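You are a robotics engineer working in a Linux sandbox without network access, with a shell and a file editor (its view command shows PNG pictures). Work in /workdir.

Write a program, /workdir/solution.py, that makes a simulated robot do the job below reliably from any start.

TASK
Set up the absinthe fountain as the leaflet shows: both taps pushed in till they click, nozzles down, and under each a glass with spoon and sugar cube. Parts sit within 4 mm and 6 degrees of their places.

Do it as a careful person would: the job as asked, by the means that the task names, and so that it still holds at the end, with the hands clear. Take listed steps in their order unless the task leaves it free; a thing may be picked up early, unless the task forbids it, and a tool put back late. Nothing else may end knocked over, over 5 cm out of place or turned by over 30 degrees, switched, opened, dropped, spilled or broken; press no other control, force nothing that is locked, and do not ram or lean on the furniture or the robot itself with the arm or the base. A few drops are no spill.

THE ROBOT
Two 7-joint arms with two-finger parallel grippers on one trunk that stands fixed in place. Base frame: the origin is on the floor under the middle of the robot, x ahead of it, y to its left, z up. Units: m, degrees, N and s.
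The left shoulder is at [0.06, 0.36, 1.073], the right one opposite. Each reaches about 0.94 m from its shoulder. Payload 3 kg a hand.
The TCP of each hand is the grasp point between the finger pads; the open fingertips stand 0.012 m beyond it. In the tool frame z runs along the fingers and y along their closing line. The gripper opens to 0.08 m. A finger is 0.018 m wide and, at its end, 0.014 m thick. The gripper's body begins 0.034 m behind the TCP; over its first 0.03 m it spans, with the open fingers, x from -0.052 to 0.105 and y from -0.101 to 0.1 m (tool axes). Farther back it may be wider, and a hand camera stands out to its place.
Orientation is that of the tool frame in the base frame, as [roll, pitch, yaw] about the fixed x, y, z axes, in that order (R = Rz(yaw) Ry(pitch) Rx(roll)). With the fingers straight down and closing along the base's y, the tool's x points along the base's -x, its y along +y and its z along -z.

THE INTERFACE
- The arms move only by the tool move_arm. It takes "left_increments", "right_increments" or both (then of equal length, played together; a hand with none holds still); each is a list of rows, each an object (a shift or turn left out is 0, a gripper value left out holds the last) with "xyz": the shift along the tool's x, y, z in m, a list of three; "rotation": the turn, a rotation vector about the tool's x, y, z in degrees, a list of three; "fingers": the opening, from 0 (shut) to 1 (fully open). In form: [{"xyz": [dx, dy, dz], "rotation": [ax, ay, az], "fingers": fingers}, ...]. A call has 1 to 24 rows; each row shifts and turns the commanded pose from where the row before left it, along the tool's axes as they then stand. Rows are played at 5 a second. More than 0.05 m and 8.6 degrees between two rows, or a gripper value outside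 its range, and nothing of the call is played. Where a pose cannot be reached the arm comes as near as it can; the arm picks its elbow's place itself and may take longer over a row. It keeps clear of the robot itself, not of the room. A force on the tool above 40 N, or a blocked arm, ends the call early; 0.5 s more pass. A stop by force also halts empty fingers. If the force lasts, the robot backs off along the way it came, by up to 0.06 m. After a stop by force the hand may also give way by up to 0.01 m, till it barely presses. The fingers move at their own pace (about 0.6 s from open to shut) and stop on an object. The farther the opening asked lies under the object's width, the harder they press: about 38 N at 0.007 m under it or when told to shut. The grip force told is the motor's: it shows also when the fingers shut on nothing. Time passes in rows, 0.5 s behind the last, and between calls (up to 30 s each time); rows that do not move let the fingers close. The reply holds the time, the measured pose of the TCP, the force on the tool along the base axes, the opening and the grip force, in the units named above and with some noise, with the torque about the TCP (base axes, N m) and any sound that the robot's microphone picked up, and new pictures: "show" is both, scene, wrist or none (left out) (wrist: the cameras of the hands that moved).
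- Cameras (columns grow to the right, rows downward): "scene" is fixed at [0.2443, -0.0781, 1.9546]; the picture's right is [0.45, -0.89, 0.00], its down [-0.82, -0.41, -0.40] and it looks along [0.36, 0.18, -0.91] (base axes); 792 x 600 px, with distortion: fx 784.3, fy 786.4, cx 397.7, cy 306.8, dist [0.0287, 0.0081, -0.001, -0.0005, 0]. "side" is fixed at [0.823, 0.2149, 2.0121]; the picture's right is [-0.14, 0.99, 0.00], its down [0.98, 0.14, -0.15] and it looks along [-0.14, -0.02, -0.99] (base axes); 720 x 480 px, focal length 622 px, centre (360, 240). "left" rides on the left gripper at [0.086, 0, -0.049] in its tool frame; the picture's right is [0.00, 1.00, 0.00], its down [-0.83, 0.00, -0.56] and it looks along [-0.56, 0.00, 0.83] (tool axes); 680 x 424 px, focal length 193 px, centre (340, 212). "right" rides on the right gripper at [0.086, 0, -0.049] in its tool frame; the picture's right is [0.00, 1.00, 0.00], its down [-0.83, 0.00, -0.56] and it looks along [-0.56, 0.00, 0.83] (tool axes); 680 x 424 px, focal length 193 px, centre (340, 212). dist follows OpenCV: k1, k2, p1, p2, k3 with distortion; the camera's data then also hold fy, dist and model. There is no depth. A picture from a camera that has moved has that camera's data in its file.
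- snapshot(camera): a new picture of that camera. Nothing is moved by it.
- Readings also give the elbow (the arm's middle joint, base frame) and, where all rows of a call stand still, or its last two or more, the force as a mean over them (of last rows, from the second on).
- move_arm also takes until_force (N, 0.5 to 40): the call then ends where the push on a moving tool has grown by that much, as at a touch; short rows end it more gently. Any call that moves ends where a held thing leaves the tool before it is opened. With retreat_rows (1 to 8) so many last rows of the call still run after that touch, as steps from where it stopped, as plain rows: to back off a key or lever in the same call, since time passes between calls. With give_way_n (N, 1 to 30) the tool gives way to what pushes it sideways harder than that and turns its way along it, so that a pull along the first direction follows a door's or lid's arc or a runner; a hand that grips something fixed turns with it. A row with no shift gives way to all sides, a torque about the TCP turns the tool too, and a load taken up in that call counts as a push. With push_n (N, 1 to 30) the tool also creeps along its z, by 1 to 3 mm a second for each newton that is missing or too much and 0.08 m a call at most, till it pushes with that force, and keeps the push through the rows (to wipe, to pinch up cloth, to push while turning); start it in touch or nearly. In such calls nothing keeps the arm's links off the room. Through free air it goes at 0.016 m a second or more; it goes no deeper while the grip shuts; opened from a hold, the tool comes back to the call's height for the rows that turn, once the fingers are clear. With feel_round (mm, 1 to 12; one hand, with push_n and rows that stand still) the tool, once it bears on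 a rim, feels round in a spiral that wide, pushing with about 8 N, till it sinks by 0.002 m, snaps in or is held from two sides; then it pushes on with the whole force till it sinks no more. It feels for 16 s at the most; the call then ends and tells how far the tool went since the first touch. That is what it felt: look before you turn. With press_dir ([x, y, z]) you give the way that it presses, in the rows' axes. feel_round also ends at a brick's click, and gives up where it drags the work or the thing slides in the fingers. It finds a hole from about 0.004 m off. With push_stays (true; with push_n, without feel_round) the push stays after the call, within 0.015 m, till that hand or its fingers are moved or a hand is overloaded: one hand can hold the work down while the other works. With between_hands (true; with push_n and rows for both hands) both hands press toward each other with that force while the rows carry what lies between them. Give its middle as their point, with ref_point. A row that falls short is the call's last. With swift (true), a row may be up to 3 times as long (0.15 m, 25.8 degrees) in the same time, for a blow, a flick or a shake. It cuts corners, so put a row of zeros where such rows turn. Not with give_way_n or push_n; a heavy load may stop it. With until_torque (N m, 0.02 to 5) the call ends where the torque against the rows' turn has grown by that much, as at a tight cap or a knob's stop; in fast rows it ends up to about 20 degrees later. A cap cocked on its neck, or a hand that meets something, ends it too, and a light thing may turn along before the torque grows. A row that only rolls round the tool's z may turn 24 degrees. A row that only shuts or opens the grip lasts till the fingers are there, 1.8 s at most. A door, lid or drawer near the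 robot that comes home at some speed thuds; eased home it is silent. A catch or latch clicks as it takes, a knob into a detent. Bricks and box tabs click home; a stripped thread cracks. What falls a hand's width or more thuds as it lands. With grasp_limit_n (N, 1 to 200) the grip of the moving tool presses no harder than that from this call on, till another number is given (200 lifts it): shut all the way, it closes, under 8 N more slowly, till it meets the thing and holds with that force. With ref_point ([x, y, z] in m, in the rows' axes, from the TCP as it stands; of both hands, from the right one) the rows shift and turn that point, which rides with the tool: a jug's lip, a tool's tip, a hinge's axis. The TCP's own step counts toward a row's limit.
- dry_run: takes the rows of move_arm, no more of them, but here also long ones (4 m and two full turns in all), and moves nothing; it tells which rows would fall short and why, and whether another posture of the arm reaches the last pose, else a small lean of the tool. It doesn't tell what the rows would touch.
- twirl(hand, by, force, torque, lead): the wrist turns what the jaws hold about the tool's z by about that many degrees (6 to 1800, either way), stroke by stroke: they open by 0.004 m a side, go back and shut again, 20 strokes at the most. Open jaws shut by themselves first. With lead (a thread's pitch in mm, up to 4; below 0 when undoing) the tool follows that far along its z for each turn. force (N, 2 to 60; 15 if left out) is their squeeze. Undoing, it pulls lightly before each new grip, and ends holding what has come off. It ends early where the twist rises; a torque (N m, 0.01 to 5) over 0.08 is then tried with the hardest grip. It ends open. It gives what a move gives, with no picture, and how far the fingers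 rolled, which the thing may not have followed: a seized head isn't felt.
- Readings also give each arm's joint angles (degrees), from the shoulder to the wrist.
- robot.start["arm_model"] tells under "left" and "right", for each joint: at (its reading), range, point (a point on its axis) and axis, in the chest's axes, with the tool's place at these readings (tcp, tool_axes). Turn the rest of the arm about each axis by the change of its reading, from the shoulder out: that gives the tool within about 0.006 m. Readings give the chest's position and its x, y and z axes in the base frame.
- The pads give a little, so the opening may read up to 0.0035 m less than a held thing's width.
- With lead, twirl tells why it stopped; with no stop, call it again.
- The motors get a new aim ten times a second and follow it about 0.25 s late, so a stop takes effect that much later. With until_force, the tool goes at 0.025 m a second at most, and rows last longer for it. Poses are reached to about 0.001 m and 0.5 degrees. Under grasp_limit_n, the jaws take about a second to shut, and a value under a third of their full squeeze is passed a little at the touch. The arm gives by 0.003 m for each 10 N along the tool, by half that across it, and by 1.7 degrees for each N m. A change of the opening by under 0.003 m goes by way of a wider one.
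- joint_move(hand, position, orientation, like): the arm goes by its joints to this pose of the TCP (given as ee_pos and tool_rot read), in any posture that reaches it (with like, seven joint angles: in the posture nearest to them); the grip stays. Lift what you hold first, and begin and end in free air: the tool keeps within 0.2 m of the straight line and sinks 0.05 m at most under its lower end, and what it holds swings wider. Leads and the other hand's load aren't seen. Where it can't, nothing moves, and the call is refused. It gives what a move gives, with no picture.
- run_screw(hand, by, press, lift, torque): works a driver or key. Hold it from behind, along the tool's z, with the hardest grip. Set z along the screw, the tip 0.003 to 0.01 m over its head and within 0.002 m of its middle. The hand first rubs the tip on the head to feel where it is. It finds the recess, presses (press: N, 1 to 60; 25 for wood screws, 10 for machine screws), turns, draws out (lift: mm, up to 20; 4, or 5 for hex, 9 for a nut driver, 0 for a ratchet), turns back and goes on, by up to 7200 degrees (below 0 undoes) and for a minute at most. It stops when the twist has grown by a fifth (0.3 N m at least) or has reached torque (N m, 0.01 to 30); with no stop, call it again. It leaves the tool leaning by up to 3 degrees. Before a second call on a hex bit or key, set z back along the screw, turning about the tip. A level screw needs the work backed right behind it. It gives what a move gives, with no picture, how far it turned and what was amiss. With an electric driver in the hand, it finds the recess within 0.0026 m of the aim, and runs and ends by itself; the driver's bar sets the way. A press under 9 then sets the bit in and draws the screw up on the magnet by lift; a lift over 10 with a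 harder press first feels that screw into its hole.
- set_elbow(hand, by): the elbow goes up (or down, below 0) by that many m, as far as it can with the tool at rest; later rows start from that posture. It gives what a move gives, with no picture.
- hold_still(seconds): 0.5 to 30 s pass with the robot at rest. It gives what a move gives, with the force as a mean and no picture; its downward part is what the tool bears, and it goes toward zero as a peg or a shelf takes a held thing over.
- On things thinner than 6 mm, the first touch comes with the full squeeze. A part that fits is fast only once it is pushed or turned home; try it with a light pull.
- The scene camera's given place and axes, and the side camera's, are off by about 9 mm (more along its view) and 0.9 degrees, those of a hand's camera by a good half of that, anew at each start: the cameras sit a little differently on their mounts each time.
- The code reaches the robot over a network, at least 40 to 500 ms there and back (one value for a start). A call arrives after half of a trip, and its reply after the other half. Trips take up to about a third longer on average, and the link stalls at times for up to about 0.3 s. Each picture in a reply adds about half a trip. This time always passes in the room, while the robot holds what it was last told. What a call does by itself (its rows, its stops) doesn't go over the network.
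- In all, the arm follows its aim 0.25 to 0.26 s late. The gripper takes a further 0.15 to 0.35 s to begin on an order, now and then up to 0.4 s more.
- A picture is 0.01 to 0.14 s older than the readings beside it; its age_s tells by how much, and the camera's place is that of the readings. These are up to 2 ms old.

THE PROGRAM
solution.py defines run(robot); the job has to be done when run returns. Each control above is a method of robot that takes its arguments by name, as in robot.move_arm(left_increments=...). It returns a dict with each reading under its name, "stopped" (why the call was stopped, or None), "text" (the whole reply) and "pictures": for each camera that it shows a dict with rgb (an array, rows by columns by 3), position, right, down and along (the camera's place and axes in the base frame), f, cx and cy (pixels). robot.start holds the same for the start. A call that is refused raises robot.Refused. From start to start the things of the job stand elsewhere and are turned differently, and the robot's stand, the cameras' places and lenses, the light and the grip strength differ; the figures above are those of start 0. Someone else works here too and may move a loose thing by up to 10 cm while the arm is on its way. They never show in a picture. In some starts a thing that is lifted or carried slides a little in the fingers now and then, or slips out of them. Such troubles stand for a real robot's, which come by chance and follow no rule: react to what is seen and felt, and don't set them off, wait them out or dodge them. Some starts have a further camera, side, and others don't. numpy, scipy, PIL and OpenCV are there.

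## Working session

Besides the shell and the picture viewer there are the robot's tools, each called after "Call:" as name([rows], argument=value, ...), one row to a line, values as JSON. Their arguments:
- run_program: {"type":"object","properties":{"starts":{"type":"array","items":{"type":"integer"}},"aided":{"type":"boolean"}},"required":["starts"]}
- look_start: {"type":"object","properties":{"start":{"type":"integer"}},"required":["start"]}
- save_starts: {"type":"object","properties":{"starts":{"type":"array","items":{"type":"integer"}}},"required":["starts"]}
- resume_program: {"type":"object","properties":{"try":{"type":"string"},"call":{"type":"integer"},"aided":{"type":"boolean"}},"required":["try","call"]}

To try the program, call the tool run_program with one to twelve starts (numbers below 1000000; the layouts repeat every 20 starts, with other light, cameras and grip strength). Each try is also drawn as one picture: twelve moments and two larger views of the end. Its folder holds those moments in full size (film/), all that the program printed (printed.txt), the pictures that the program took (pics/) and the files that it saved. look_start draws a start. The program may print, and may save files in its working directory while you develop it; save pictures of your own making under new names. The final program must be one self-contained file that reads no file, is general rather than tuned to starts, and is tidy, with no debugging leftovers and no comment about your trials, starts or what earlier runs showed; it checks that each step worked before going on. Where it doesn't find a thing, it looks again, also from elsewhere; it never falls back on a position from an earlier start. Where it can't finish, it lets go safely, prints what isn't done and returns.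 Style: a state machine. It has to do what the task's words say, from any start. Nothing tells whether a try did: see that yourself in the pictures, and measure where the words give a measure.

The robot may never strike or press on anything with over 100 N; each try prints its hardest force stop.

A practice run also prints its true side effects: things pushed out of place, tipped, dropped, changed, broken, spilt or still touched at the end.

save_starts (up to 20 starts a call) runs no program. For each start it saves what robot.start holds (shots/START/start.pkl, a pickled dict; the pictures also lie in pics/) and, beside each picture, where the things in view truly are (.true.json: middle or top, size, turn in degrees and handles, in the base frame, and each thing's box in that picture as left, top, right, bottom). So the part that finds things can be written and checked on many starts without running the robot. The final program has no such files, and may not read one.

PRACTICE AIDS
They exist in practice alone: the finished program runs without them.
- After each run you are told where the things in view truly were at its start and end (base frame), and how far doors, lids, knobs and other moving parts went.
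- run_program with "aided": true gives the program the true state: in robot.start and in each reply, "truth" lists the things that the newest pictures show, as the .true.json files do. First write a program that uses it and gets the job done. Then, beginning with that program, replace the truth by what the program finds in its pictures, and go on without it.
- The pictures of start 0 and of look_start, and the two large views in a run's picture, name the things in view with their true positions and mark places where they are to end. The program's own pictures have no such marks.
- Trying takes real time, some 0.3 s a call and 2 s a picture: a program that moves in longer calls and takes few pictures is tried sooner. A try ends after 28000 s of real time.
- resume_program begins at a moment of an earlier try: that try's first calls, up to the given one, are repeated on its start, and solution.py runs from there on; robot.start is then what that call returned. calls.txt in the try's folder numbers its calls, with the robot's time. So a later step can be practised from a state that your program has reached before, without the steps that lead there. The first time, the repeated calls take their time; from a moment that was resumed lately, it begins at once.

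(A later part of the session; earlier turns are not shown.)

```bash
cd /workdir; cat src/d_survey.py src/d_tfind.py src/e_arm.py
```

```text
# ---------------------------------------------------------------- calibrating the cameras, measuring the room

def matched_features(views):
    """For each pair of views: their numbers and the pixels of what both show."""
    sift, found = cv2.SIFT_create(contrastThreshold=0.01), []
    for view in views:
        points, looks = sift.detectAndCompute(cv2.cvtColor(view.rgb, cv2.COLOR_RGB2GRAY), None)
        found.append((np.array([point.pt for point in points]) - 0.25, np.sqrt(looks / looks.sum(1, keepdims=True))))
    pairs = []
    for i, j in itertools.combinations(range(len(views)), 2):
        nearest = cv2.BFMatcher().knnMatch(found[i][1], found[j][1], 2)
        indices = np.array([(a.queryIdx, a.trainIdx) for a, b in nearest if a.distance < 0.8 * b.distance], int)
        first, second = (found[k][0][column] for k, column in zip((i, j), indices.reshape(-1, 2).T))
        moved = np.linalg.norm(first - second, axis=1) > 3
        pairs.append((i, j, first[moved], second[moved]))
    return pairs


def ray_misses(first, second, first_pixels, second_pixels):
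    """By how many pixels the rays through matched features miss each other."""
    a, b = first.rays(first_pixels), second.rays(second_pixels)
    baseline = second.eye - first.eye
    normal_a, normal_b = np.cross(baseline, b), np.cross(a, baseline)
    slopes = [normal @ view.frame[:3, :2] * (rays @ view.frame[:3, 2:3]) / view.focal
              for normal, rays, view in ((normal_a, a, first), (normal_b, b, second))]
    return np.einsum("ij,ij->i", a, normal_a) / np.linalg.norm(np.hstack(slopes), axis=1)


def calibrate(views):
    """Find how each camera really sits on its hand; gives the corrections and a cloud of points."""
    def corrections(values):
        return {hand: pose(row[:3] * MM, row[3:]) for hand, row in zip(HANDS, values.reshape(2, 6))}

    def misses(values):
        by_hand = corrections(values)
        for view in views:
            view.frame = view.tool @ CAMERA_MOUNT @ by_hand[view.hand]
        return [ray_misses(views[i], views[j], a, b) for i, j, a, b in pairs]

    pairs, values = matched_features(views), np.zeros(12)
    spread = np.tile((20, 20, 20, 2, 2, 2), 2)
    for limit in (10, 4, 1.5, 1.0):
        pairs = [(i, j, a[abs(miss) < limit], b[abs(miss) < limit]) for (i, j, a, b), miss in zip(pairs, misses(values))]
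        pairs = [pair for pair in pairs if len(pair[2]) >= 8]
        values = least_squares(lambda trial: np.concatenate(misses(trial) + [trial / spread]), values,
                               loss="cauchy", f_scale=limit / 4).x
    misses(values)
    cloud = []
    for i, j, first_pixels, second_pixels in pairs:
        a, b = views[i].rays(first_pixels), views[j].rays(second_pixels)
        normal = np.cross(a, b)
        size = np.einsum("ij,ij->i", normal, normal)
        reach = np.einsum("ij,ij->i", np.cross(views[j].eye - views[i].eye, b), normal) / np.maximum(size, 1e-9)
        cloud.append((views[i].eye + reach[:, None] * a)[(size > 0.03) & (reach > 0.05) & (reach < 0.8)])
    return corrections(values), np.vstack(cloud)


def table_height(cloud):
    """The lowest level at which many points lie."""
    heights = np.sort(cloud[(cloud[:, 2] > 0.5) & (cloud[:, 0] > 0.4), 2])
    crowd = np.searchsorted(heights, heights + 2.5 * MM) - np.searchsorted(heights, heights - 2.5 * MM)
    low = heights[np.argmax(crowd > 0.3 * crowd.max())]
    level = heights[np.argmax(crowd * (heights < low + 8 * MM))]
    return np.median(heights[np.abs(heights - level) < 3 * MM])


def leaflet_pose(cloud, table):
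    """The middle of the largest steep plane of points; its z axis faces the robot."""
    points, random = cloud[cloud[:, 2] > table + 0.02], np.random.default_rng(0)
    trios = points[random.integers(len(points), size=(300, 3))]
    normals = unit(np.cross(trios[:, 1] - trios[:, 0], trios[:, 2] - trios[:, 0]))
    close = np.abs(normals @ points.T - np.einsum("ij,ij->i", normals, trios[:, 0])[:, None]) < 3 * MM
    points = points[close[np.argmax(close.sum(1) * (np.abs(normals[:, 0]) > 0.5))]]
    normal = np.linalg.svd(points - points.mean(0), full_matrices=False)[2][2]
    normal *= -np.sign(normal[0])
    across = unit(np.cross(normal, (0, 0, 1)))
    frame = pose(points.mean(0))
    frame[:3, :3] = np.transpose([np.cross(across, normal), across, normal])
    sideways = np.percentile(carry(inverse(frame), points)[:, 1], (1, 99)).mean()
    return frame @ pose(((table - frame[2, 3]) / frame[2, 0] + 0.15, sideways, 0))


class TopView:
    """The pictures laid onto a level plane: what lies at that height comes out alike in all of them."""

    CELL = 1.5 * MM

    def __init__(self, views, height, low, high):
        self.views = views
        self.xs, self.ys = (np.arange(a, b, self.CELL, dtype=np.float32) for a, b in zip(low, high))
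        self.maps, weights = [], []
        for view in views:
            frame = view.frame.astype(np.float32)
            sight = self.xs[:, None] - frame[0, 3], self.ys - frame[1, 3], np.float32(height) - frame[2, 3]
            right, down, depth = (sum(a * b for a, b in zip(sight, axis)) for axis in frame[:3, :3].T)
            scale = np.float32(view.focal) / np.maximum(depth, 1e-3)
            self.maps.append((right * scale + np.float32(view.centre[0]), down * scale + np.float32(view.centre[1])))
            weights.append(cv2.remap(view.open_sight, *self.maps[-1], cv2.INTER_LINEAR) * (depth > 0.01)
                           * max(-sight[2], 0) / sum(part ** 2 for part in sight) ** 1.25)
        self.weights = np.array(weights) / (sum(weights) + 2)

    def tint(self, name):
        return sum(weight * cv2.remap(view.tints[name], *maps, cv2.INTER_LINEAR)
                   for view, maps, weight in zip(self.views, self.maps, self.weights))

    def edges(self):
        """Complex numbers that hold how clear an edge is and twice the angle of its normal."""
        total = 0
        for view, maps, weight in zip(self.views, self.maps, self.weights):
            uu, uv, vv = np.moveaxis(cv2.remap(view.grain, *maps, cv2.INTER_LINEAR), -1, 0)
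            u, v = (np.gradient(grid, axis=0) + 1j * np.gradient(grid, axis=1) for grid in maps)
            size = uu * np.abs(u) ** 2 + 2 * uv * (u * v.conj()).real + vv * np.abs(v) ** 2
            strength = np.sqrt(uu + vv)
            total += (uu * u * u + 2 * uv * u * v + vv * v * v) * (weight * strength / (strength + 0.04) / (size + 1e-9))
        return total


def measure_room(views, cloud):
    def clearest(places, strength, low, high):
        return float(places[np.argmax(ndimage.uniform_filter1d(strength, 3) * (places > low) * (places < high))])

    table = table_height(cloud)
    leaflet = leaflet_pose(cloud, table)
    back = carry(leaflet, np.array([-0.15, 0, 0]))[0]
    top = TopView(views, table, (0.3, -0.8), (back, 1.0))
    edges = top.edges().real
    return Room(table, clearest(top.xs, edges.mean(1), 0.3, back - 0.25), back,
                clearest(top.ys, -edges.mean(0), -0.8, -0.1), clearest(top.ys, -edges.mean(0), 0.4, 1.0), leaflet)


# ---------------------------------------------------------------- finding the parts

LEAST_MATCH = 0.17


def best_views(kind, frame, views, count):
    """The views that show a part from nearest."""
    points = carry(frame, kind.corners[::max(1, len(kind.corners) // 24)])

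    def merit(view):
        pixels, inside = view.project(points)
        return (inside * sample(view.open_sight, pixels)).mean() / np.linalg.norm(points.mean(0) - view.eye)

    return sorted(views, key=merit, reverse=True)[:count]


def tint_match(kind, frame, views, others):
    """From 0 to 1: how well the colour at the marks of a part fits it."""
    points, seen = carry(frame, kind.marks), []
    for view in views:
        pixels, inside = view.project(points)
        seen += list(sample(view.tints[kind.tint], pixels)[inside & ~view.hidden(points, others)])
    return sum(seen) / (len(seen) + 1)


def likely_places(kind, views, height, low, high):
    """Poses at which the level edges and the colour speak for a part whose origin is at that height."""
    top = TopView(views, height + kind.level * MM, low, high)
    edges, tint = top.edges(), TopView(views, height + kind.marks[0, 2], low, high).tint(kind.tint)
    points, steps, _ = kind.outline(np.array([0, 0, 10.0]))
    level = (np.abs(points[:, 2] - kind.level * MM) < 5 * MM) & (np.abs(steps[:, 2]) < 0.3 * MM)
    points, steps, marks = (array @ (1, 1j, 0) for array in (points[level], steps[level], kind.marks))
    extent = np.abs(np.r_[points, marks]).max()
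    radius = int(extent / top.CELL) + 4

    def spread(field, places, values):
        stencil = np.zeros((2 * radius + 1,) * 2, field.dtype)
        cells = tuple(np.rint(radius - part / top.CELL).astype(int) for part in (places.real, places.imag))
        np.add.at(stencil, cells, values / np.abs(values).sum())
        return signal.fftconvolve(field, ndimage.gaussian_filter(stencil, 0.7), "same").real

    yaws = np.arange(0, kind.period / kind.guises or 1, min(0.25 / extent, 15))
    scores = np.array([spread(edges, points * turn, -np.conj(steps * turn) ** 2 / np.abs(steps))
                       + 0.25 * spread(tint, marks * turn, np.ones(len(marks)))
                       for turn in np.exp(1j * np.radians(yaws))])
    best = scores.max(0)
    cells = np.argwhere(best == ndimage.maximum_filter(best, 13))
    cells = cells[np.argsort(-best[tuple(cells.T)])[:60]]
    return [upright((top.xs[i], top.ys[j], height), yaws[scores[:, i, j].argmax()]) for i, j in cells]




def overlaps(part, others):
    """Whether a part would lie inside one of the others."""
    points = part.kind.samples[::7, :3]
    points = carry(part.frame, points[points[:, 2] > -5 * MM])
    return any((other.distance(points) < -2.5 * MM).mean() > 0.04
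               or (other.kind is part.kind and gap(other.frame, part.frame)[0] < 0.6 * part.kind.reach + 6 * MM)
               for other in others)


def best_part(kind, views, others, table, low, high):
    """The likeliest part of a kind, besides the others, that the views show between two corners; or None."""
    def refined(frame, count, shift):
        near = best_views(kind, frame, views, count)
        frame, match = fit(kind, frame, near, others, level_freedom(kind, shift, min(0.3 / kind.reach, 12)))
        return match + 0.1 * tint_match(kind, frame, near, others), frame

    found = [(0, None)]
    for stand in kind.stands:
        places = likely_places(kind, views, table + stand * MM, low, high)
        found += [refined(frame, 5, 4)
                  for frame in itertools.islice((frame for frame in places if not overlaps(Part(kind, frame), others)), 5)]
    score, frame = max(found, key=lambda item: item[0])
    if score < kind.convincing:
        return None
    guises = [refined(frame @ upright((0, 0, 0), turn), 6, 2) for turn in np.arange(kind.guises) * kind.period / kind.guises]
    return Part(kind, max(guises, key=lambda item: item[0])[1])


# ---------------------------------------------------------------- the arms and what they must keep clear of

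def balls(radius, xs, ys, zs):
    return [(x * MM, y * MM, z * MM, radius * MM) for x in xs for y in ys for z in zs]


HAND_BALLS = np.array(
    balls(9, (-12, 12), np.linspace(-90, 90, 11), (-42,)) + balls(23, (0,), np.linspace(-81, 81, 9), (-57,))
    + balls(29, (0,), np.linspace(-76, 76, 7), (-82,)) + balls(16, (-40,), (-10, 10), (-59, -78))
    + balls(22, (97,), (0,), (-66,)) + balls(12, (68,), (0,), (-78,)) + balls(12, (45,), (0,), (-88,))
    + balls(50, (0,), (0,), (-135, -175)) + balls(32, (0,), (-65, 65), (-122,)) + balls(58, (0,), (0,), (-220,)))


def hand_balls(opening):
    """Balls (x, y, z, radius) that fill a hand, in its tool frame."""
    half = opening / MM / 2
    fingers = (balls(7, (-3, 3), (-half - 7, half + 7), (4, -4)) + balls(11, (0,), (-half - 15, half + 15), (-16, -27)))
    return np.vstack([HAND_BALLS, fingers])


@cache
def skin(kind):
    """Small balls over the surface of a part."""
    points = kind.samples[:, :3]
    _, chosen = np.unique(np.rint(points / 0.014), axis=0, return_index=True)
    return np.c_[points[chosen], np.full(len(chosen), 4 * MM)]


def posed(frames, local_balls):
    """The balls at each of an array of poses."""
    centres = local_balls[..., :3] @ np.swapaxes(frames[..., :3, :3], -1, -2) + frames[..., None, :3, 3]
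    return np.concatenate([centres, np.broadcast_to(local_balls[..., 3:], centres.shape[:-1] + (1,))], -1)


@dataclass
class Room:
    """The table's height and edges, the wall along its left edge, and the leaflet's pose."""
    table: float
    front: float
    back: float
    right: float
    wall: float
    leaflet: np.ndarray

    def corners(self):
        return np.array([self.front - 0.02, self.right]), np.array([self.back + 0.02, self.wall])


class Obstacles:
    FAR = 0.03

    def __init__(self, room, parts, other_balls=()):
        self.room, self.parts, self.other_balls = room, list(parts), other_balls

    def without(self, *parts):
        return Obstacles(self.room, [part for part in self.parts if part not in parts], self.other_balls)

    def without_table(self):
        return Obstacles(replace(self.room, table=0), self.parts, self.other_balls)

    def including(self, *parts):
        return Obstacles(self.room, self.parts + list(parts), self.other_balls)

    def clearance(self, all_balls):
        """The least free space round each set of balls, up to FAR."""
        points, radii = all_balls[..., :3].reshape(-1, 3), all_balls[..., 3].ravel()
        room = self.room
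        free = np.minimum(np.hypot(np.maximum(room.front - points[:, 0], 0), np.maximum(points[:, 2] - room.table, 0)),
                          room.wall - 0.012 - points[:, 1])
        free = np.minimum(free, prism_distance(carry(inverse(room.leaflet), points), 0.16, 0.222, 0, -0.1, 0.008))
        squares = np.einsum("ij,ij->i", points, points)

        def distances(centre):
            return np.sqrt(np.abs(squares - points @ (2 * centre) + centre @ centre))

        for part in self.parts:
            near = np.flatnonzero(distances(carry(part.frame, part.kind.middle)) - radii < part.kind.reach + self.FAR)
            if len(near):
                free[near] = np.minimum(free[near], part.distance(points[near]))
        if len(self.other_balls):
            centres, sizes = self.other_balls[:, :3], self.other_balls[:, 3] + 0.01
            near = np.flatnonzero(((points > centres.min(0) - 0.18) & (points < centres.max(0) + 0.18)).all(1))
            free[near] = np.minimum(free[near], (cdist(points[near], centres) - sizes).min(1))
        return np.minimum((free - radii).reshape(all_balls.shape[:-1]).min(-1), self.FAR)


class Arm:
    """Kinematics of one arm, for many postures at once. Joint angles are in degrees."""

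    ELBOW, STRAIGHTEST = 3, 36.0
    SEEDS = np.array([(-0.6 * swivel, 30, swivel, 100, 0, 50, roll)
                      for swivel in (-50, 0, 50) for roll in (-160, -45, 70)], float)

    def __init__(self, model, chest):
        self.at = np.array(model["at"])
        self.low, self.high = np.array(model["range"], float).T
        self.low[self.ELBOW] = self.STRAIGHTEST
        self.points = carry(chest, np.array(model["point"]))
        self.axes = unit(np.array(model["axis"])) @ chest[:3, :3].T
        self.crosses = np.cross(np.eye(3), self.axes[:, None])
        self.tool = chest @ pose(model["tcp"])
        self.tool[:3, :3] = chest[:3, :3] @ Rotation.from_matrix(np.transpose(model["tool_axes"])).as_matrix()
        self.shoulder, elbow, wrist = self.points[[0, 3, 5]]
        self.span = np.linalg.norm(elbow - self.shoulder) + np.linalg.norm(wrist - elbow)
        self.wrist = carry(inverse(self.tool), wrist)

    def forward(self, joints):
        """Tool poses, and the points and axes of the joints."""
        turn, shift = np.tile(np.eye(3), (len(joints), 1, 1)), np.zeros((len(joints), 3))
        points, axes = [], []
        for point, axis, cross, angle in zip(self.points, self.axes, self.crosses, np.radians(joints - self.at).T):
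            points.append(turn @ point + shift)
            axes.append(turn @ axis)
            angle = angle[:, None, None]
            turn = turn @ (np.eye(3) + np.sin(angle) * cross + (1 - np.cos(angle)) * (cross @ cross))
            shift = points[-1] - turn @ point
        tools = np.tile(np.eye(4), (len(joints), 1, 1))
        tools[:, :3, :3], tools[:, :3, 3] = turn, shift
        return tools @ self.tool, np.stack(points, 1), np.stack(axes, 1)

    def spare_reach(self, tools):
        """How much farther the arm could stretch at these tool poses."""
        offset = tools[..., :3, 3] + self.wrist[2] * tools[..., :3, 2] - self.shoulder
        along = np.einsum("...i,...i", offset, tools[..., :3, 2])
        across = np.sqrt(np.einsum("...i,...i", offset, offset) - along ** 2)
        return self.span - np.hypot(along, across - np.hypot(*self.wrist[:2]))

    def step(self, joints, goals, damping):
        """One least-motion step toward the goals, and how far off they were."""
        tools, points, axes = self.forward(joints)
        turn = Rotation.from_matrix(goals[:, :3, :3] @ tools[:, :3, :3].transpose(0, 2, 1)).as_rotvec()
        error = np.c_[goals[:, :3, 3] - tools[:, :3, 3], 0.2 * turn]
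        columns = np.concatenate([np.cross(axes, tools[:, None, :3, 3] - points), 0.2 * axes], 2)
        normal = columns.transpose(0, 2, 1) @ columns + damping * np.eye(6)
        change = np.degrees(columns @ np.linalg.solve(normal, error[..., None]))[..., 0]
        change *= 25 / np.maximum(np.abs(change).max(1, keepdims=True), 25)
        return np.clip(joints + change, self.low, self.high), np.linalg.norm(error, axis=1)

    def postures(self, goals):
        """Several postures for each goal, and which of them reach it."""
        joints, goals = np.tile(self.SEEDS, (len(goals), 1)), np.repeat(goals, len(self.SEEDS), 0)
        for damping in [3e-3] * 10 + [3e-4] * 6 + [1e-5] * 5:
            joints, error = self.step(joints, goals, damping)
        reached = (error < 0.5 * MM) & (self.leeway(joints) > 2)
        return joints.reshape(-1, len(self.SEEDS), 7), reached.reshape(-1, len(self.SEEDS))

    def follow(self, joints, path):
        """The postures that the arm takes along a path of tool poses, and whether it gets through."""
        history, through = [], np.ones(len(joints), bool)
        for goal in path:
            before = joints
            for _ in range(3):
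                joints, error = self.step(joints, np.broadcast_to(goal, (len(joints), 4, 4)), 1e-5)
            through &= (error < MM) & (np.abs(joints - before).max(1) < 16) & (self.leeway(joints) > 1)
            history.append(joints)
        return np.stack(history, 1), through

    def leeway(self, joints):
        return np.minimum(joints - self.low, self.high - joints).min(-1)

    def link_balls(self, joints):
        """Balls that fill the arm from the elbow to the wrist."""
        _, points, axes = self.forward(joints.reshape(-1, 7))
        elbow, wrist = points[:, 3], points[:, 5]
        found = [(wrist, 0.062)] + [(elbow + share * (wrist - elbow), 0.075) for share in (0.25, 0.5)]
        for side in (-1, 1):
            found += [(elbow + side * 0.05 * axes[:, 3], 0.075), (wrist + side * 0.07 * axes[:, 5], 0.055),
                      (wrist + 0.25 * (elbow - wrist) + side * 0.07 * axes[:, 5], 0.055)]
        result = np.stack([np.c_[centres, np.full(len(centres), radius)] for centres, radius in found], 1)
        return result.reshape(joints.shape[:-1] + result.shape[1:])

    def all_balls(self, joints, local_balls):
        return np.concatenate([self.link_balls(joints), posed(self.forward(joints)[0], local_balls)], 1)

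    def joint_path(self, start, goal, local_balls, obstacles):
        """Postures that lead from one to another in straight, free joint moves; None if none is found."""
        def clearance(joints):
            return obstacles.clearance(self.all_balls(joints, local_balls))

        ends = np.array([start, goal])
        at_ends = clearance(ends)

        def free(first, second):
            line = np.linspace(first, second, int(np.abs(second - first).max() / 1.5) + 2)
            from_ends = np.abs(line[:, None] - ends).max(2)
            wanted = np.minimum((at_ends - 2 * MM + 0.8 * MM * from_ends).min(1), 0.022)
            return (clearance(line) >= wanted).all()

        if free(start, goal):
            return [goal]
        random = np.random.default_rng(0)
        trees = [[[start]], [[goal]]]
        for attempt in range(400):
            grown, other = trees[attempt % 2], trees[1 - attempt % 2]
            branch = grown[random.integers(len(grown))]
            draw_back = random.random() * np.array([0, -35, 0, 10, 0, 0, 0])
            node = np.clip(branch[-1] + draw_back + random.normal(0, 12, 7), self.low + 4, self.high - 4)
            if not free(branch[-1], node):
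                continue
            grown.append(branch + [node])
            nearest = min(other, key=lambda chain: np.abs(chain[-1] - node).sum())
            if free(node, nearest[-1]):
                chain = (grown[-1] + nearest[::-1])[::1 - 2 * (attempt % 2)]
                path, index = [], 0
                while index < len(chain) - 1:
                    index = next((k for k in range(len(chain) - 1, index + 1, -1) if free(chain[index], chain[k])),
                                 index + 1)
                    path.append(chain[index])
                return path
        return None


def dense(waypoints, stride=0.025, turn=7.0):
    """Poses along straight lines through the waypoints."""
    path = [waypoints[0]]
    for first, second in zip(waypoints, waypoints[1:]):
        distance, angle = gap(first, second)
        count = int(np.ceil(max(distance / stride, angle / turn) - 1e-6))
        if count:
            path.extend(between(first, second, count))
```

```bash
cd /workdir; cat src/f_plan.py src/f_steps.py
```

```text
# ---------------------------------------------------------------- planning a move of one part

@dataclass(eq=False)
class Grasp:
    """The tool's pose in the part's frame, the part's width there, and how little it is liked."""
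    frame: np.ndarray
    width: float
    cost: float

    @property
    def opening(self):
        return min(self.width + 0.018, 0.08)

    @property
    def release(self):
        return self.width + 0.010


def grasps_at(x, tips, width, azimuths, leans, liked_lean=0, cost=0.0):
    """Grasps whose finger tips reach down to a height; sizes in mm."""
    found = []
    for azimuth, lean, flipped in itertools.product(azimuths, leans, (False, True)):
        z = tips + 12 * np.cos(np.radians(lean)) + 9 * np.sin(np.radians(lean))
        found.append(Grasp(tool_pose(np.array([x, 0, z]) * MM, azimuth, lean, flipped), width * MM,
                           cost + abs(lean - liked_lean) / 40 + 0.1 * flipped))
    return found


AROUND, LEANS = range(0, 360, 15), (0, 12, 24, 36, 48)
GRASPS = {
    "base": grasps_at(0, 22, 14, (0, 180), (0, 7, 14, 24)) + grasps_at(0, 22, 23, (90, 270), (0, 7, 14, 24), cost=0.1),
    "stem": grasps_at(0, 126.5, 13, (0, 180), LEANS) + grasps_at(0, 126.5, 22, (90, 270), LEANS, cost=0.1)
    + grasps_at(0, 113, 40, AROUND, LEANS, cost=1.2),
    "globe": grasps_at(0, 119, 58, AROUND, LEANS),
    "basket": grasps_at(0, 66, 57, AROUND, LEANS),
    "lid": grasps_at(0, 22, 17, AROUND, LEANS),
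    "glass": grasps_at(0, 85, 60, AROUND, LEANS + (60,)),
    "spoon": [grasp for x in (-72, -84) for grasp in grasps_at(x, -8, 10, (0,), (0, 10, 20, 30, 40), cost=-x / 50)],
    "cube": grasps_at(0, 2.5, 16, range(0, 360, 90), LEANS + (60,)),
    "tap": grasps_at(16, -8.5, 14, (0,), (10, 14, 18, 24, 30, 36, 44), liked_lean=24),
}


@dataclass
class Goal:
    """Where a part is to go, and the shift from there at which it hovers clear before going in."""
    frame: np.ndarray
    hover: np.ndarray
    step: "Step" = None


@dataclass
class Route:
    """A way through the air: how far to lift, where to pass, and the shift from which to come in."""
    lift: float
    detour: float
    entry: np.ndarray

    def waypoints(self, start, end):
        """Poses of the part from where it has been lifted to where it hovers."""
        lifted, entry = raised(start, self.lift), shifted(end, self.entry)
        above = raised(entry, max(lifted[2, 3] - entry[2, 3], 0))
        if not self.detour:
            return [lifted, above, entry, end]
        passing = between(lifted, above, 3)[:2]
        for frame in passing:
            frame[0, 3] = min(frame[0, 3], self.detour)
        return [lifted, *passing, above, entry, end]


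@dataclass
class Plan:
    hand: str
    part: Part
    grasp: Grasp
    goal: Goal
    turn: float
    route: Route
    posture: np.ndarray
    cost: float

    def __post_init__(self):
        self.origin = self.part.frame

    @property
    def target(self):
        return self.goal.frame @ upright((0, 0, 0), self.turn)


LOOK_HEIGHT = 0.06      # of the tool over its grasp, for the look before gripping


def first_lift(kind):
    """How far a part goes straight up before it may go sideways."""
    return 0.008 if kind is BASE else 0.035


def way_in(tools):
    """Tool poses by which an open hand comes down on a part."""
    return [raised(tools, height) for height in (LOOK_HEIGHT, 0.02, 0)]


def way_out(tools):
    """Tool poses by which an open hand leaves a part that it has set down."""
    return [tools, tools @ pose((0, 0, -0.02)), raised(tools @ pose((0, 0, -0.045)), 0.01)]


def tightness(clearance):
    """A cost that grows as the free space runs out."""
    return np.where(clearance < MM, np.inf, 1.5 * (1 - np.clip(clearance / 0.015, 0, 1)) ** 2)


def station_costs(arm, ways, openings, obstacles):
    """The cost of gripping or letting go by each of some ways; a way is a few tool poses."""
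    ways = np.stack(ways, 1)
    _, first, back = np.unique(ways.round(5).reshape(len(ways), -1) + 0.0, axis=0, return_index=True, return_inverse=True)
    ways, openings = ways[first], np.asarray(openings)[first]
    spare = arm.spare_reach(ways).min(1)
    costs = np.where(spare > 4 * MM, (1 - np.minimum(spare / 0.04, 1)) ** 2, np.inf)
    for opening in np.unique(openings[np.isfinite(costs)]):
        chosen = np.isfinite(costs) & (openings == opening)
        costs[chosen] += tightness(obstacles.clearance(posed(ways[chosen], hand_balls(opening))).min(1))
    chosen = np.isfinite(costs)
    if chosen.any():
        joints, reached = arm.postures(ways[chosen, 0])
        leeway = np.where(reached, arm.leeway(joints), 0).max(1)
        costs[chosen] += np.where(leeway > 0, (1 - np.minimum(leeway / 25, 1)) ** 2, np.inf)
    return costs[back.ravel()]


def pick_costs(arm, part, obstacles):
    """The cost of each grasp of a part where it stands."""
    grasps = GRASPS[part.kind.name]
    return station_costs(arm, way_in(part.frame @ np.array([grasp.frame for grasp in grasps])),
                         [grasp.opening for grasp in grasps], obstacles.without(part).including(part))


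def routes(start, end, grasp, part, obstacles):
    """Free routes for hand and part, each with its cost, the best first."""
    hand, off_table = posed(grasp.frame, hand_balls(grasp.width)), obstacles.without_table()
    backward = -unit((end @ grasp.frame)[:3, 2] * (1, 1, 0)) * 0.08
    entries = [np.zeros(3), backward, np.array([-0.09, 0, 0]), backward + (-0.07, 0, 0)]
    level = end[2, 3] - start[2, 3]
    least = first_lift(part.kind)
    lifts = sorted({least, 0.045, 0.08, 0.125, 0.17, max(level, least)})
    found = []
    for detour in (0.0, min(start[0, 3], end[0, 3] - 0.19)):
        for lift, entry in itertools.product(lifts, entries):
            route = Route(lift, detour, entry)
            path = dense([raised(start, least)] + route.waypoints(start, end), 0.02, 12)
            free = np.minimum(obstacles.clearance(posed(path, hand)), off_table.clearance(posed(path, skin(part.kind))))
            from_start, from_end = np.linalg.norm(path[:, :3, 3] - path[[0, -1], None, :3, 3], axis=2)
            from_ends = np.minimum(from_start, from_end)
            free += max(3 * MM - free[0], 0) * (from_start < 0.03)
            length = np.linalg.norm(np.diff(path[:, :3, 3], axis=0), axis=1).sum()
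            if free.min() > MM:
                cost = tightness(free + 0.3 * np.maximum(0.04 - from_ends, 0) - 4 * MM).max() + length + 2 * lift
                found.append((cost, route))
        if any(np.isfinite(cost) for cost, _ in found):
            break
    return sorted((item for item in found if np.isfinite(item[0])), key=lambda item: item[0])


def tool_path(start, target, hover, grasp, route):
    """All the poses of the tool in one move of a part."""
    carried = dense([start] + route.waypoints(start, shifted(target, hover)) + [target]) @ grasp.frame
    return np.concatenate([dense([raised(carried[0], LOOK_HEIGHT), carried[0]]), carried, dense(way_out(carried[-1]))])


def plan_move(arms, part, goal, obstacles_for, avoid=()):
    """The best way found for one hand to take a part to its goal, or None."""
    grasps, turns = GRASPS[part.kind.name], range(0, 360, part.kind.period or 15)
    frames = np.array([grasp.frame for grasp in grasps])
    targets = np.array([goal.frame @ upright((0, 0, 0), turn) for turn in turns])
    turning = np.array([gap(part.frame, target)[1] for target in targets])
    choices = []
    for hand, arm in arms.items():
        obstacles = obstacles_for(hand).without(part)
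        pick = pick_costs(arm, part, obstacles)
        usable = np.flatnonzero(np.isfinite(pick))
        if not len(usable):
            continue
        tools = (targets[None] @ frames[usable, None]).reshape(-1, 4, 4)
        place = station_costs(arm, way_out(tools) + [shifted(tools, goal.hover)],
                              np.repeat([grasps[k].release for k in usable], len(turns)), obstacles)
        for (k, t), cost in zip(itertools.product(usable, range(len(turns))), place):
            cost += pick[k] + grasps[k].cost + turning[t] / 150 + 2 * avoid.count((hand, grasps[k]))
            if np.isfinite(cost):
                choices.append((cost, hand, k, t))
    plans = []
    for cost, hand, k, t in sorted(choices)[:40]:
        if len(plans) >= 4:
            break
        arm, grasp, obstacles = arms[hand], grasps[k], obstacles_for(hand).without(part)
        joints, reached = arm.postures(raised(part.frame @ grasp.frame, LOOK_HEIGHT)[None])
        seeds = joints[reached]
        if not len(seeds):
            continue
        for route_cost, route in routes(part.frame, shifted(targets[t], goal.hover), grasp, part, obstacles)[:3]:
            history, through = arm.follow(seeds, tool_path(part.frame, targets[t], goal.hover, grasp, route))
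            strain = (tightness(obstacles.clearance(arm.link_balls(history)).min(1) - 0.01)
                      + (1 - np.minimum(arm.leeway(history).min(1) / 20, 1)) ** 2
                      + np.abs(np.diff(history, axis=1)).max((1, 2)) / 15 + np.abs(seeds[:, 2]) / 200)
            strain[~through] = np.inf
            if np.isfinite(strain.min()):
                plans.append(Plan(hand, part, grasp, goal, turns[t], route, seeds[strain.argmin()],
                                  cost + route_cost + strain.min()))
                break
    return min(plans, key=lambda plan: plan.cost, default=None)


# ---------------------------------------------------------------- the steps of the leaflet

@dataclass(eq=False)
class Step:
    """One part of the set-up.

    offset:  its pose in the frame of the step that bears it
    hover:   the shift, in its own frame, at which it is clear of that
    loose:   it only lies there, so nothing guides it to its place
    """
    name: str
    kind: Kind
    host: "Step"
    offset: np.ndarray
    hover: tuple
    loose: bool = False
    part: Part = None

    def ideal(self, base):
        return self.host.ideal(base) @ self.offset if self.host else base

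    def goal(self, base):
        frame = self.ideal(base)
        if self.host and self.host.part:
            on_host = self.host.part.frame @ self.offset
            frame = between(frame, on_host, 2)[0] if self.loose else on_host
        return Goal(frame, frame[:3, :3] @ self.hover * MM, self)


def leaflet_steps():
    """The steps in their order. The round end of the base is on the right, the spoons point away."""
    def above(height, x=0.0, yaw=0.0):
        return upright((x * MM, 0, height * MM), yaw)

    base = Step("base", BASE, None, np.eye(4), (0, 0, 8))
    stem = Step("stem", STEM, base, above(16), (0, 0, 34))
    globe = Step("globe", GLOBE, stem, above(125), (0, 0, 30))
    basket = Step("basket", BASKET, globe, above(70), (0, 0, 75))
    lid = Step("lid", LID, basket, above(70), (0, 0, 20))
    glasses, spoons, cubes, taps = [], [], [], []
    for side, x, yaw in (("left", -RING, 0), ("right", RING, 180)):
        glasses.append(Step(f"{side} glass", GLASS, base, above(16, x, 90), (0, 0, 14)))
        spoons.append(Step(f"{side} spoon", SPOON, glasses[-1], above(99), (0, 0, 14), loose=True))
        cubes.append(Step(f"{side} cube", CUBE, spoons[-1], above(2), (0, 0, 12), loose=True))
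        taps.append(Step(f"{side} tap", TAP, globe, above(SOCKET_HEIGHT, x, yaw), (-20, 0, 0)))
    return [base, stem, globe, basket, lid, *glasses, *spoons, *cubes, *taps]


class Planner:
    """Chooses the next move: straight to the leaflet's place if it can, else by way of a free spot."""

    def __init__(self, arms, parked, room, parts, steps):
        self.arms, self.parked, self.room, self.parts, self.steps = arms, parked, room, parts, steps
        self.base = next(part for part in parts if part.kind is BASE)
        self.failed = []

    def obstacles(self, hand, parts=None):
        other, = (balls for name, balls in self.parked.items() if name != hand)
        return Obstacles(self.room, self.parts if parts is None else parts, other)

    def loose(self, kind):
        return [part for part in self.parts if part.kind is kind and not part.placed]

    def scene_before(self, kind, base):
        """The parts as they will stand when the turn of a kind has come."""
        earlier = list(itertools.takewhile(lambda step: step.kind is not kind, self.steps))
        return ([Part(step.kind, step.ideal(base)) for step in earlier]
                + [part for part in self.parts if all(part.kind is not step.kind for step in earlier)])

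    def direct(self, part, goal, parts=None):
        return plan_move(self.arms, part, goal, lambda hand: self.obstacles(hand, parts), self.failed)

    def awkwardness(self, part, parts):
        """The cost of the easiest grasp of a part among others."""
        return min(pick_costs(arm, part, self.obstacles(hand, parts)).min() for hand, arm in self.arms.items())

    def roomy_spots(self, part, toward, parts, for_both):
        """Goals on the table, turned like a pose and near it, at which one or both hands have room; the best first."""
        room = self.room
        frames = np.array([upright((x, y, room.table), yaw_of(toward))
                           for x in np.arange(room.front + 0.04, room.back - 0.04, 0.03)
                           for y in np.arange(room.right + 0.05, room.wall - 0.1, 0.03)])
        obstacles = Obstacles(room, parts).without(part).without_table()
        grip = GRASPS[part.kind.name][0].frame[2, 3]
        room_for_hand = np.array([[0, 0, grip, 0.025], [-0.02, 0, grip + 0.09, 0.07]])
        crowding = (Obstacles.FAR - obstacles.clearance(posed(frames, room_for_hand)[:, :, None])).sum(1)
        stretch = np.sort([np.linalg.norm(frames[:, :2, 3] - arm.shoulder[:2], axis=1) for arm in self.arms.values()], axis=0)
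        cost = (np.maximum(stretch[int(for_both)] - 0.72, 0) / 0.05 + crowding / 0.03
                + np.linalg.norm(frames[:, :2, 3] - toward[:2, 3], axis=1) * (1 if for_both else 4))
        usable = ((obstacles.clearance(posed(frames, skin(part.kind))) > 0.015)
                  & (np.linalg.norm(frames[:, :2, 3] - part.position[:2], axis=1) > 0.06))
        chosen = []
        for k in np.argsort(cost):
            if usable[k] and all(gap(frames[k], frames[other])[0] > 0.035 for other in chosen):
                chosen.append(k)
                yield Goal(frames[k], np.array([0, 0, 0.014]))

    def staged(self, part, goal, later):
        """The first of the moves that take a part to a goal; the rest must work in the later scene."""
        if not np.isfinite(self.awkwardness(part, self.parts)):
            return None
        if part.kind in (SPOON, TAP):
            spots = [replace(step.goal(self.base.frame), step=None) for step in self.due()
                     if step is not goal.step and step.kind is SPOON]
        else:
            spots = itertools.islice(self.roomy_spots(part, goal.frame, self.parts + later, True), 12)
        found, rest = [], [other for other in later if other is not part]
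        for spot in spots:
            first = self.direct(part, spot)
            second = first and self.direct(Part(part.kind, spot.frame), goal, rest)
            if second:
                found.append((first.cost + second.cost, first))
            if len(found) == 2:
                break
        if found:
            return min(found, key=lambda item: item[0])[1]
        if part.kind in (SPOON, TAP) or self.awkwardness(part, later) < 0.8:
            return None
        spots = itertools.islice(self.roomy_spots(part, part.frame, self.parts + later, False), 12)
        return next(filter(None, (self.direct(part, spot) for spot in spots
                                  if self.awkwardness(Part(part.kind, spot.frame), rest) < 0.8)), None)

    def set_aside(self, part):
        """A move to a spot from which a part can go to its place when its turn has come."""
        step = next(step for step in self.steps if step.kind is part.kind and not step.part)
        return self.staged(part, step.goal(self.base.frame), self.scene_before(part.kind, self.base.frame))

    def make_room(self, part):
        """A move that takes a tall neighbour out of the way of the hand."""
        neighbours = [other for kind in (GLASS, STEM, GLOBE, BASKET, LID) for other in self.loose(kind)
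                      if other is not part and gap(part.frame, other.frame)[0] < 0.16]
        neighbours.sort(key=lambda other: (self.awkwardness(part, [item for item in self.parts if item is not other]),
                                           gap(part.frame, other.frame)[0]))
        return next(filter(None, map(self.set_aside, neighbours)), None)

    @cached_property
    def working_poses(self):
        """For the spoons, cubes and taps: the tool poses, in the base's frame, that are clear of the fountain."""
        found, site = [], upright((self.room.front + 0.1, 0, self.room.table), -90)
        for step in self.steps[7:]:
            kind, frame = step.kind, step.ideal(site)
            tools = np.array([frame @ upright((0, 0, 0), turn) @ grasp.frame
                              for turn in range(0, 360, kind.period) for grasp in GRASPS[kind.name]])
            built = Obstacles(self.room, [part for part in self.scene_before(kind, site) if part not in self.parts])
            ways = np.stack(way_out(tools) + [shifted(tools, frame[:3, :3] @ step.hover * MM)], 1)
            free = built.clearance(posed(ways, hand_balls(GRASPS[kind.name][0].release))).min(1)
            found.append(inverse(site) @ ways[free > min(free.max() - MM, 4 * MM)][:, [0, -1]])
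        return found

    def spare_reach(self, sites):
        """The reach that the arms would have to spare where it is tightest, for each pose of the base."""
        return np.min([np.max([arm.spare_reach(sites[:, None, None] @ tools).min(2).max(1) for arm in self.arms.values()], axis=0)
                       for tools in self.working_poses], axis=0)

    def base_stands_well(self):
        return abs(wrap(yaw_of(self.base.frame) + 90)) < 30 and self.spare_reach(self.base.frame[None])[0] > 15 * MM

    def resite_base(self):
        """A move that turns the base the leaflet's way and brings it within reach."""
        shifts = np.arange(-0.105, 0.106, 0.015)
        sites = np.array([upright(self.base.position + (x, y, 0), yaw)
                          for x in shifts for y in shifts for yaw in range(-114, -77, 6)])
        reach = self.spare_reach(sites)
        sites, reach = sites[reach > 18 * MM], reach[reach > 18 * MM]
        free = Obstacles(self.room, self.parts).without(self.base).without_table().clearance(posed(sites, skin(BASE)))
        cost = (np.maximum(0.04 - reach, 0) / 0.015 + (Obstacles.FAR - free) / 0.01
                + np.linalg.norm(sites[:, :3, 3] - self.base.position, axis=1) / 0.04 + np.abs(sites[:, 0, 0]) * 2)
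        plans = (self.direct(self.base, Goal(sites[k], np.array([0, 0, 8 * MM]), self.steps[0]))
                 for k in np.argsort(cost)[:60:3] if free[k] > 5 * MM)
        return next(filter(None, plans), None)

    def clear_ahead(self):
        """A move that takes a part away from where the fountain would shut it in."""
        for step in self.steps[5::2]:
            later = self.scene_before(step.kind, self.base.frame)
            for part in self.loose(step.kind):
                if self.awkwardness(part, later) > 2:
                    plan = self.set_aside(part) or self.make_room(part)
                    if plan:
                        return plan
        return None

    def due(self):
        """The open steps of the kind whose turn it is."""
        waiting = [step for step in self.steps if not step.part]
        return [step for step in waiting if step.kind is waiting[0].kind]

    def next_move(self):
        due = self.due()
        if due[0].kind is BASE:
            return self.resite_base()
        plan = self.clear_ahead() if due[0].kind is STEM else None
        if plan:
            return plan
        goals, parts = [step.goal(self.base.frame) for step in due], self.loose(due[0].kind)
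        plans = {(part, goal.step): self.direct(part, goal) for part in parts for goal in goals}

        def cost(pair):
            return plans[pair].cost if plans[pair] else 10

        for pairs in sorted((list(zip(order, due)) for order in itertools.permutations(parts)),
                            key=lambda pairs: sum(map(cost, pairs))):
            for part, step in sorted(pairs, key=cost, reverse=due[0].kind is SPOON):
                plan = plans[part, step] or self.staged(part, step.goal(self.base.frame), self.parts)
                if plan:
                    return plan
        return next(filter(None, map(self.make_room, parts)), None)
```

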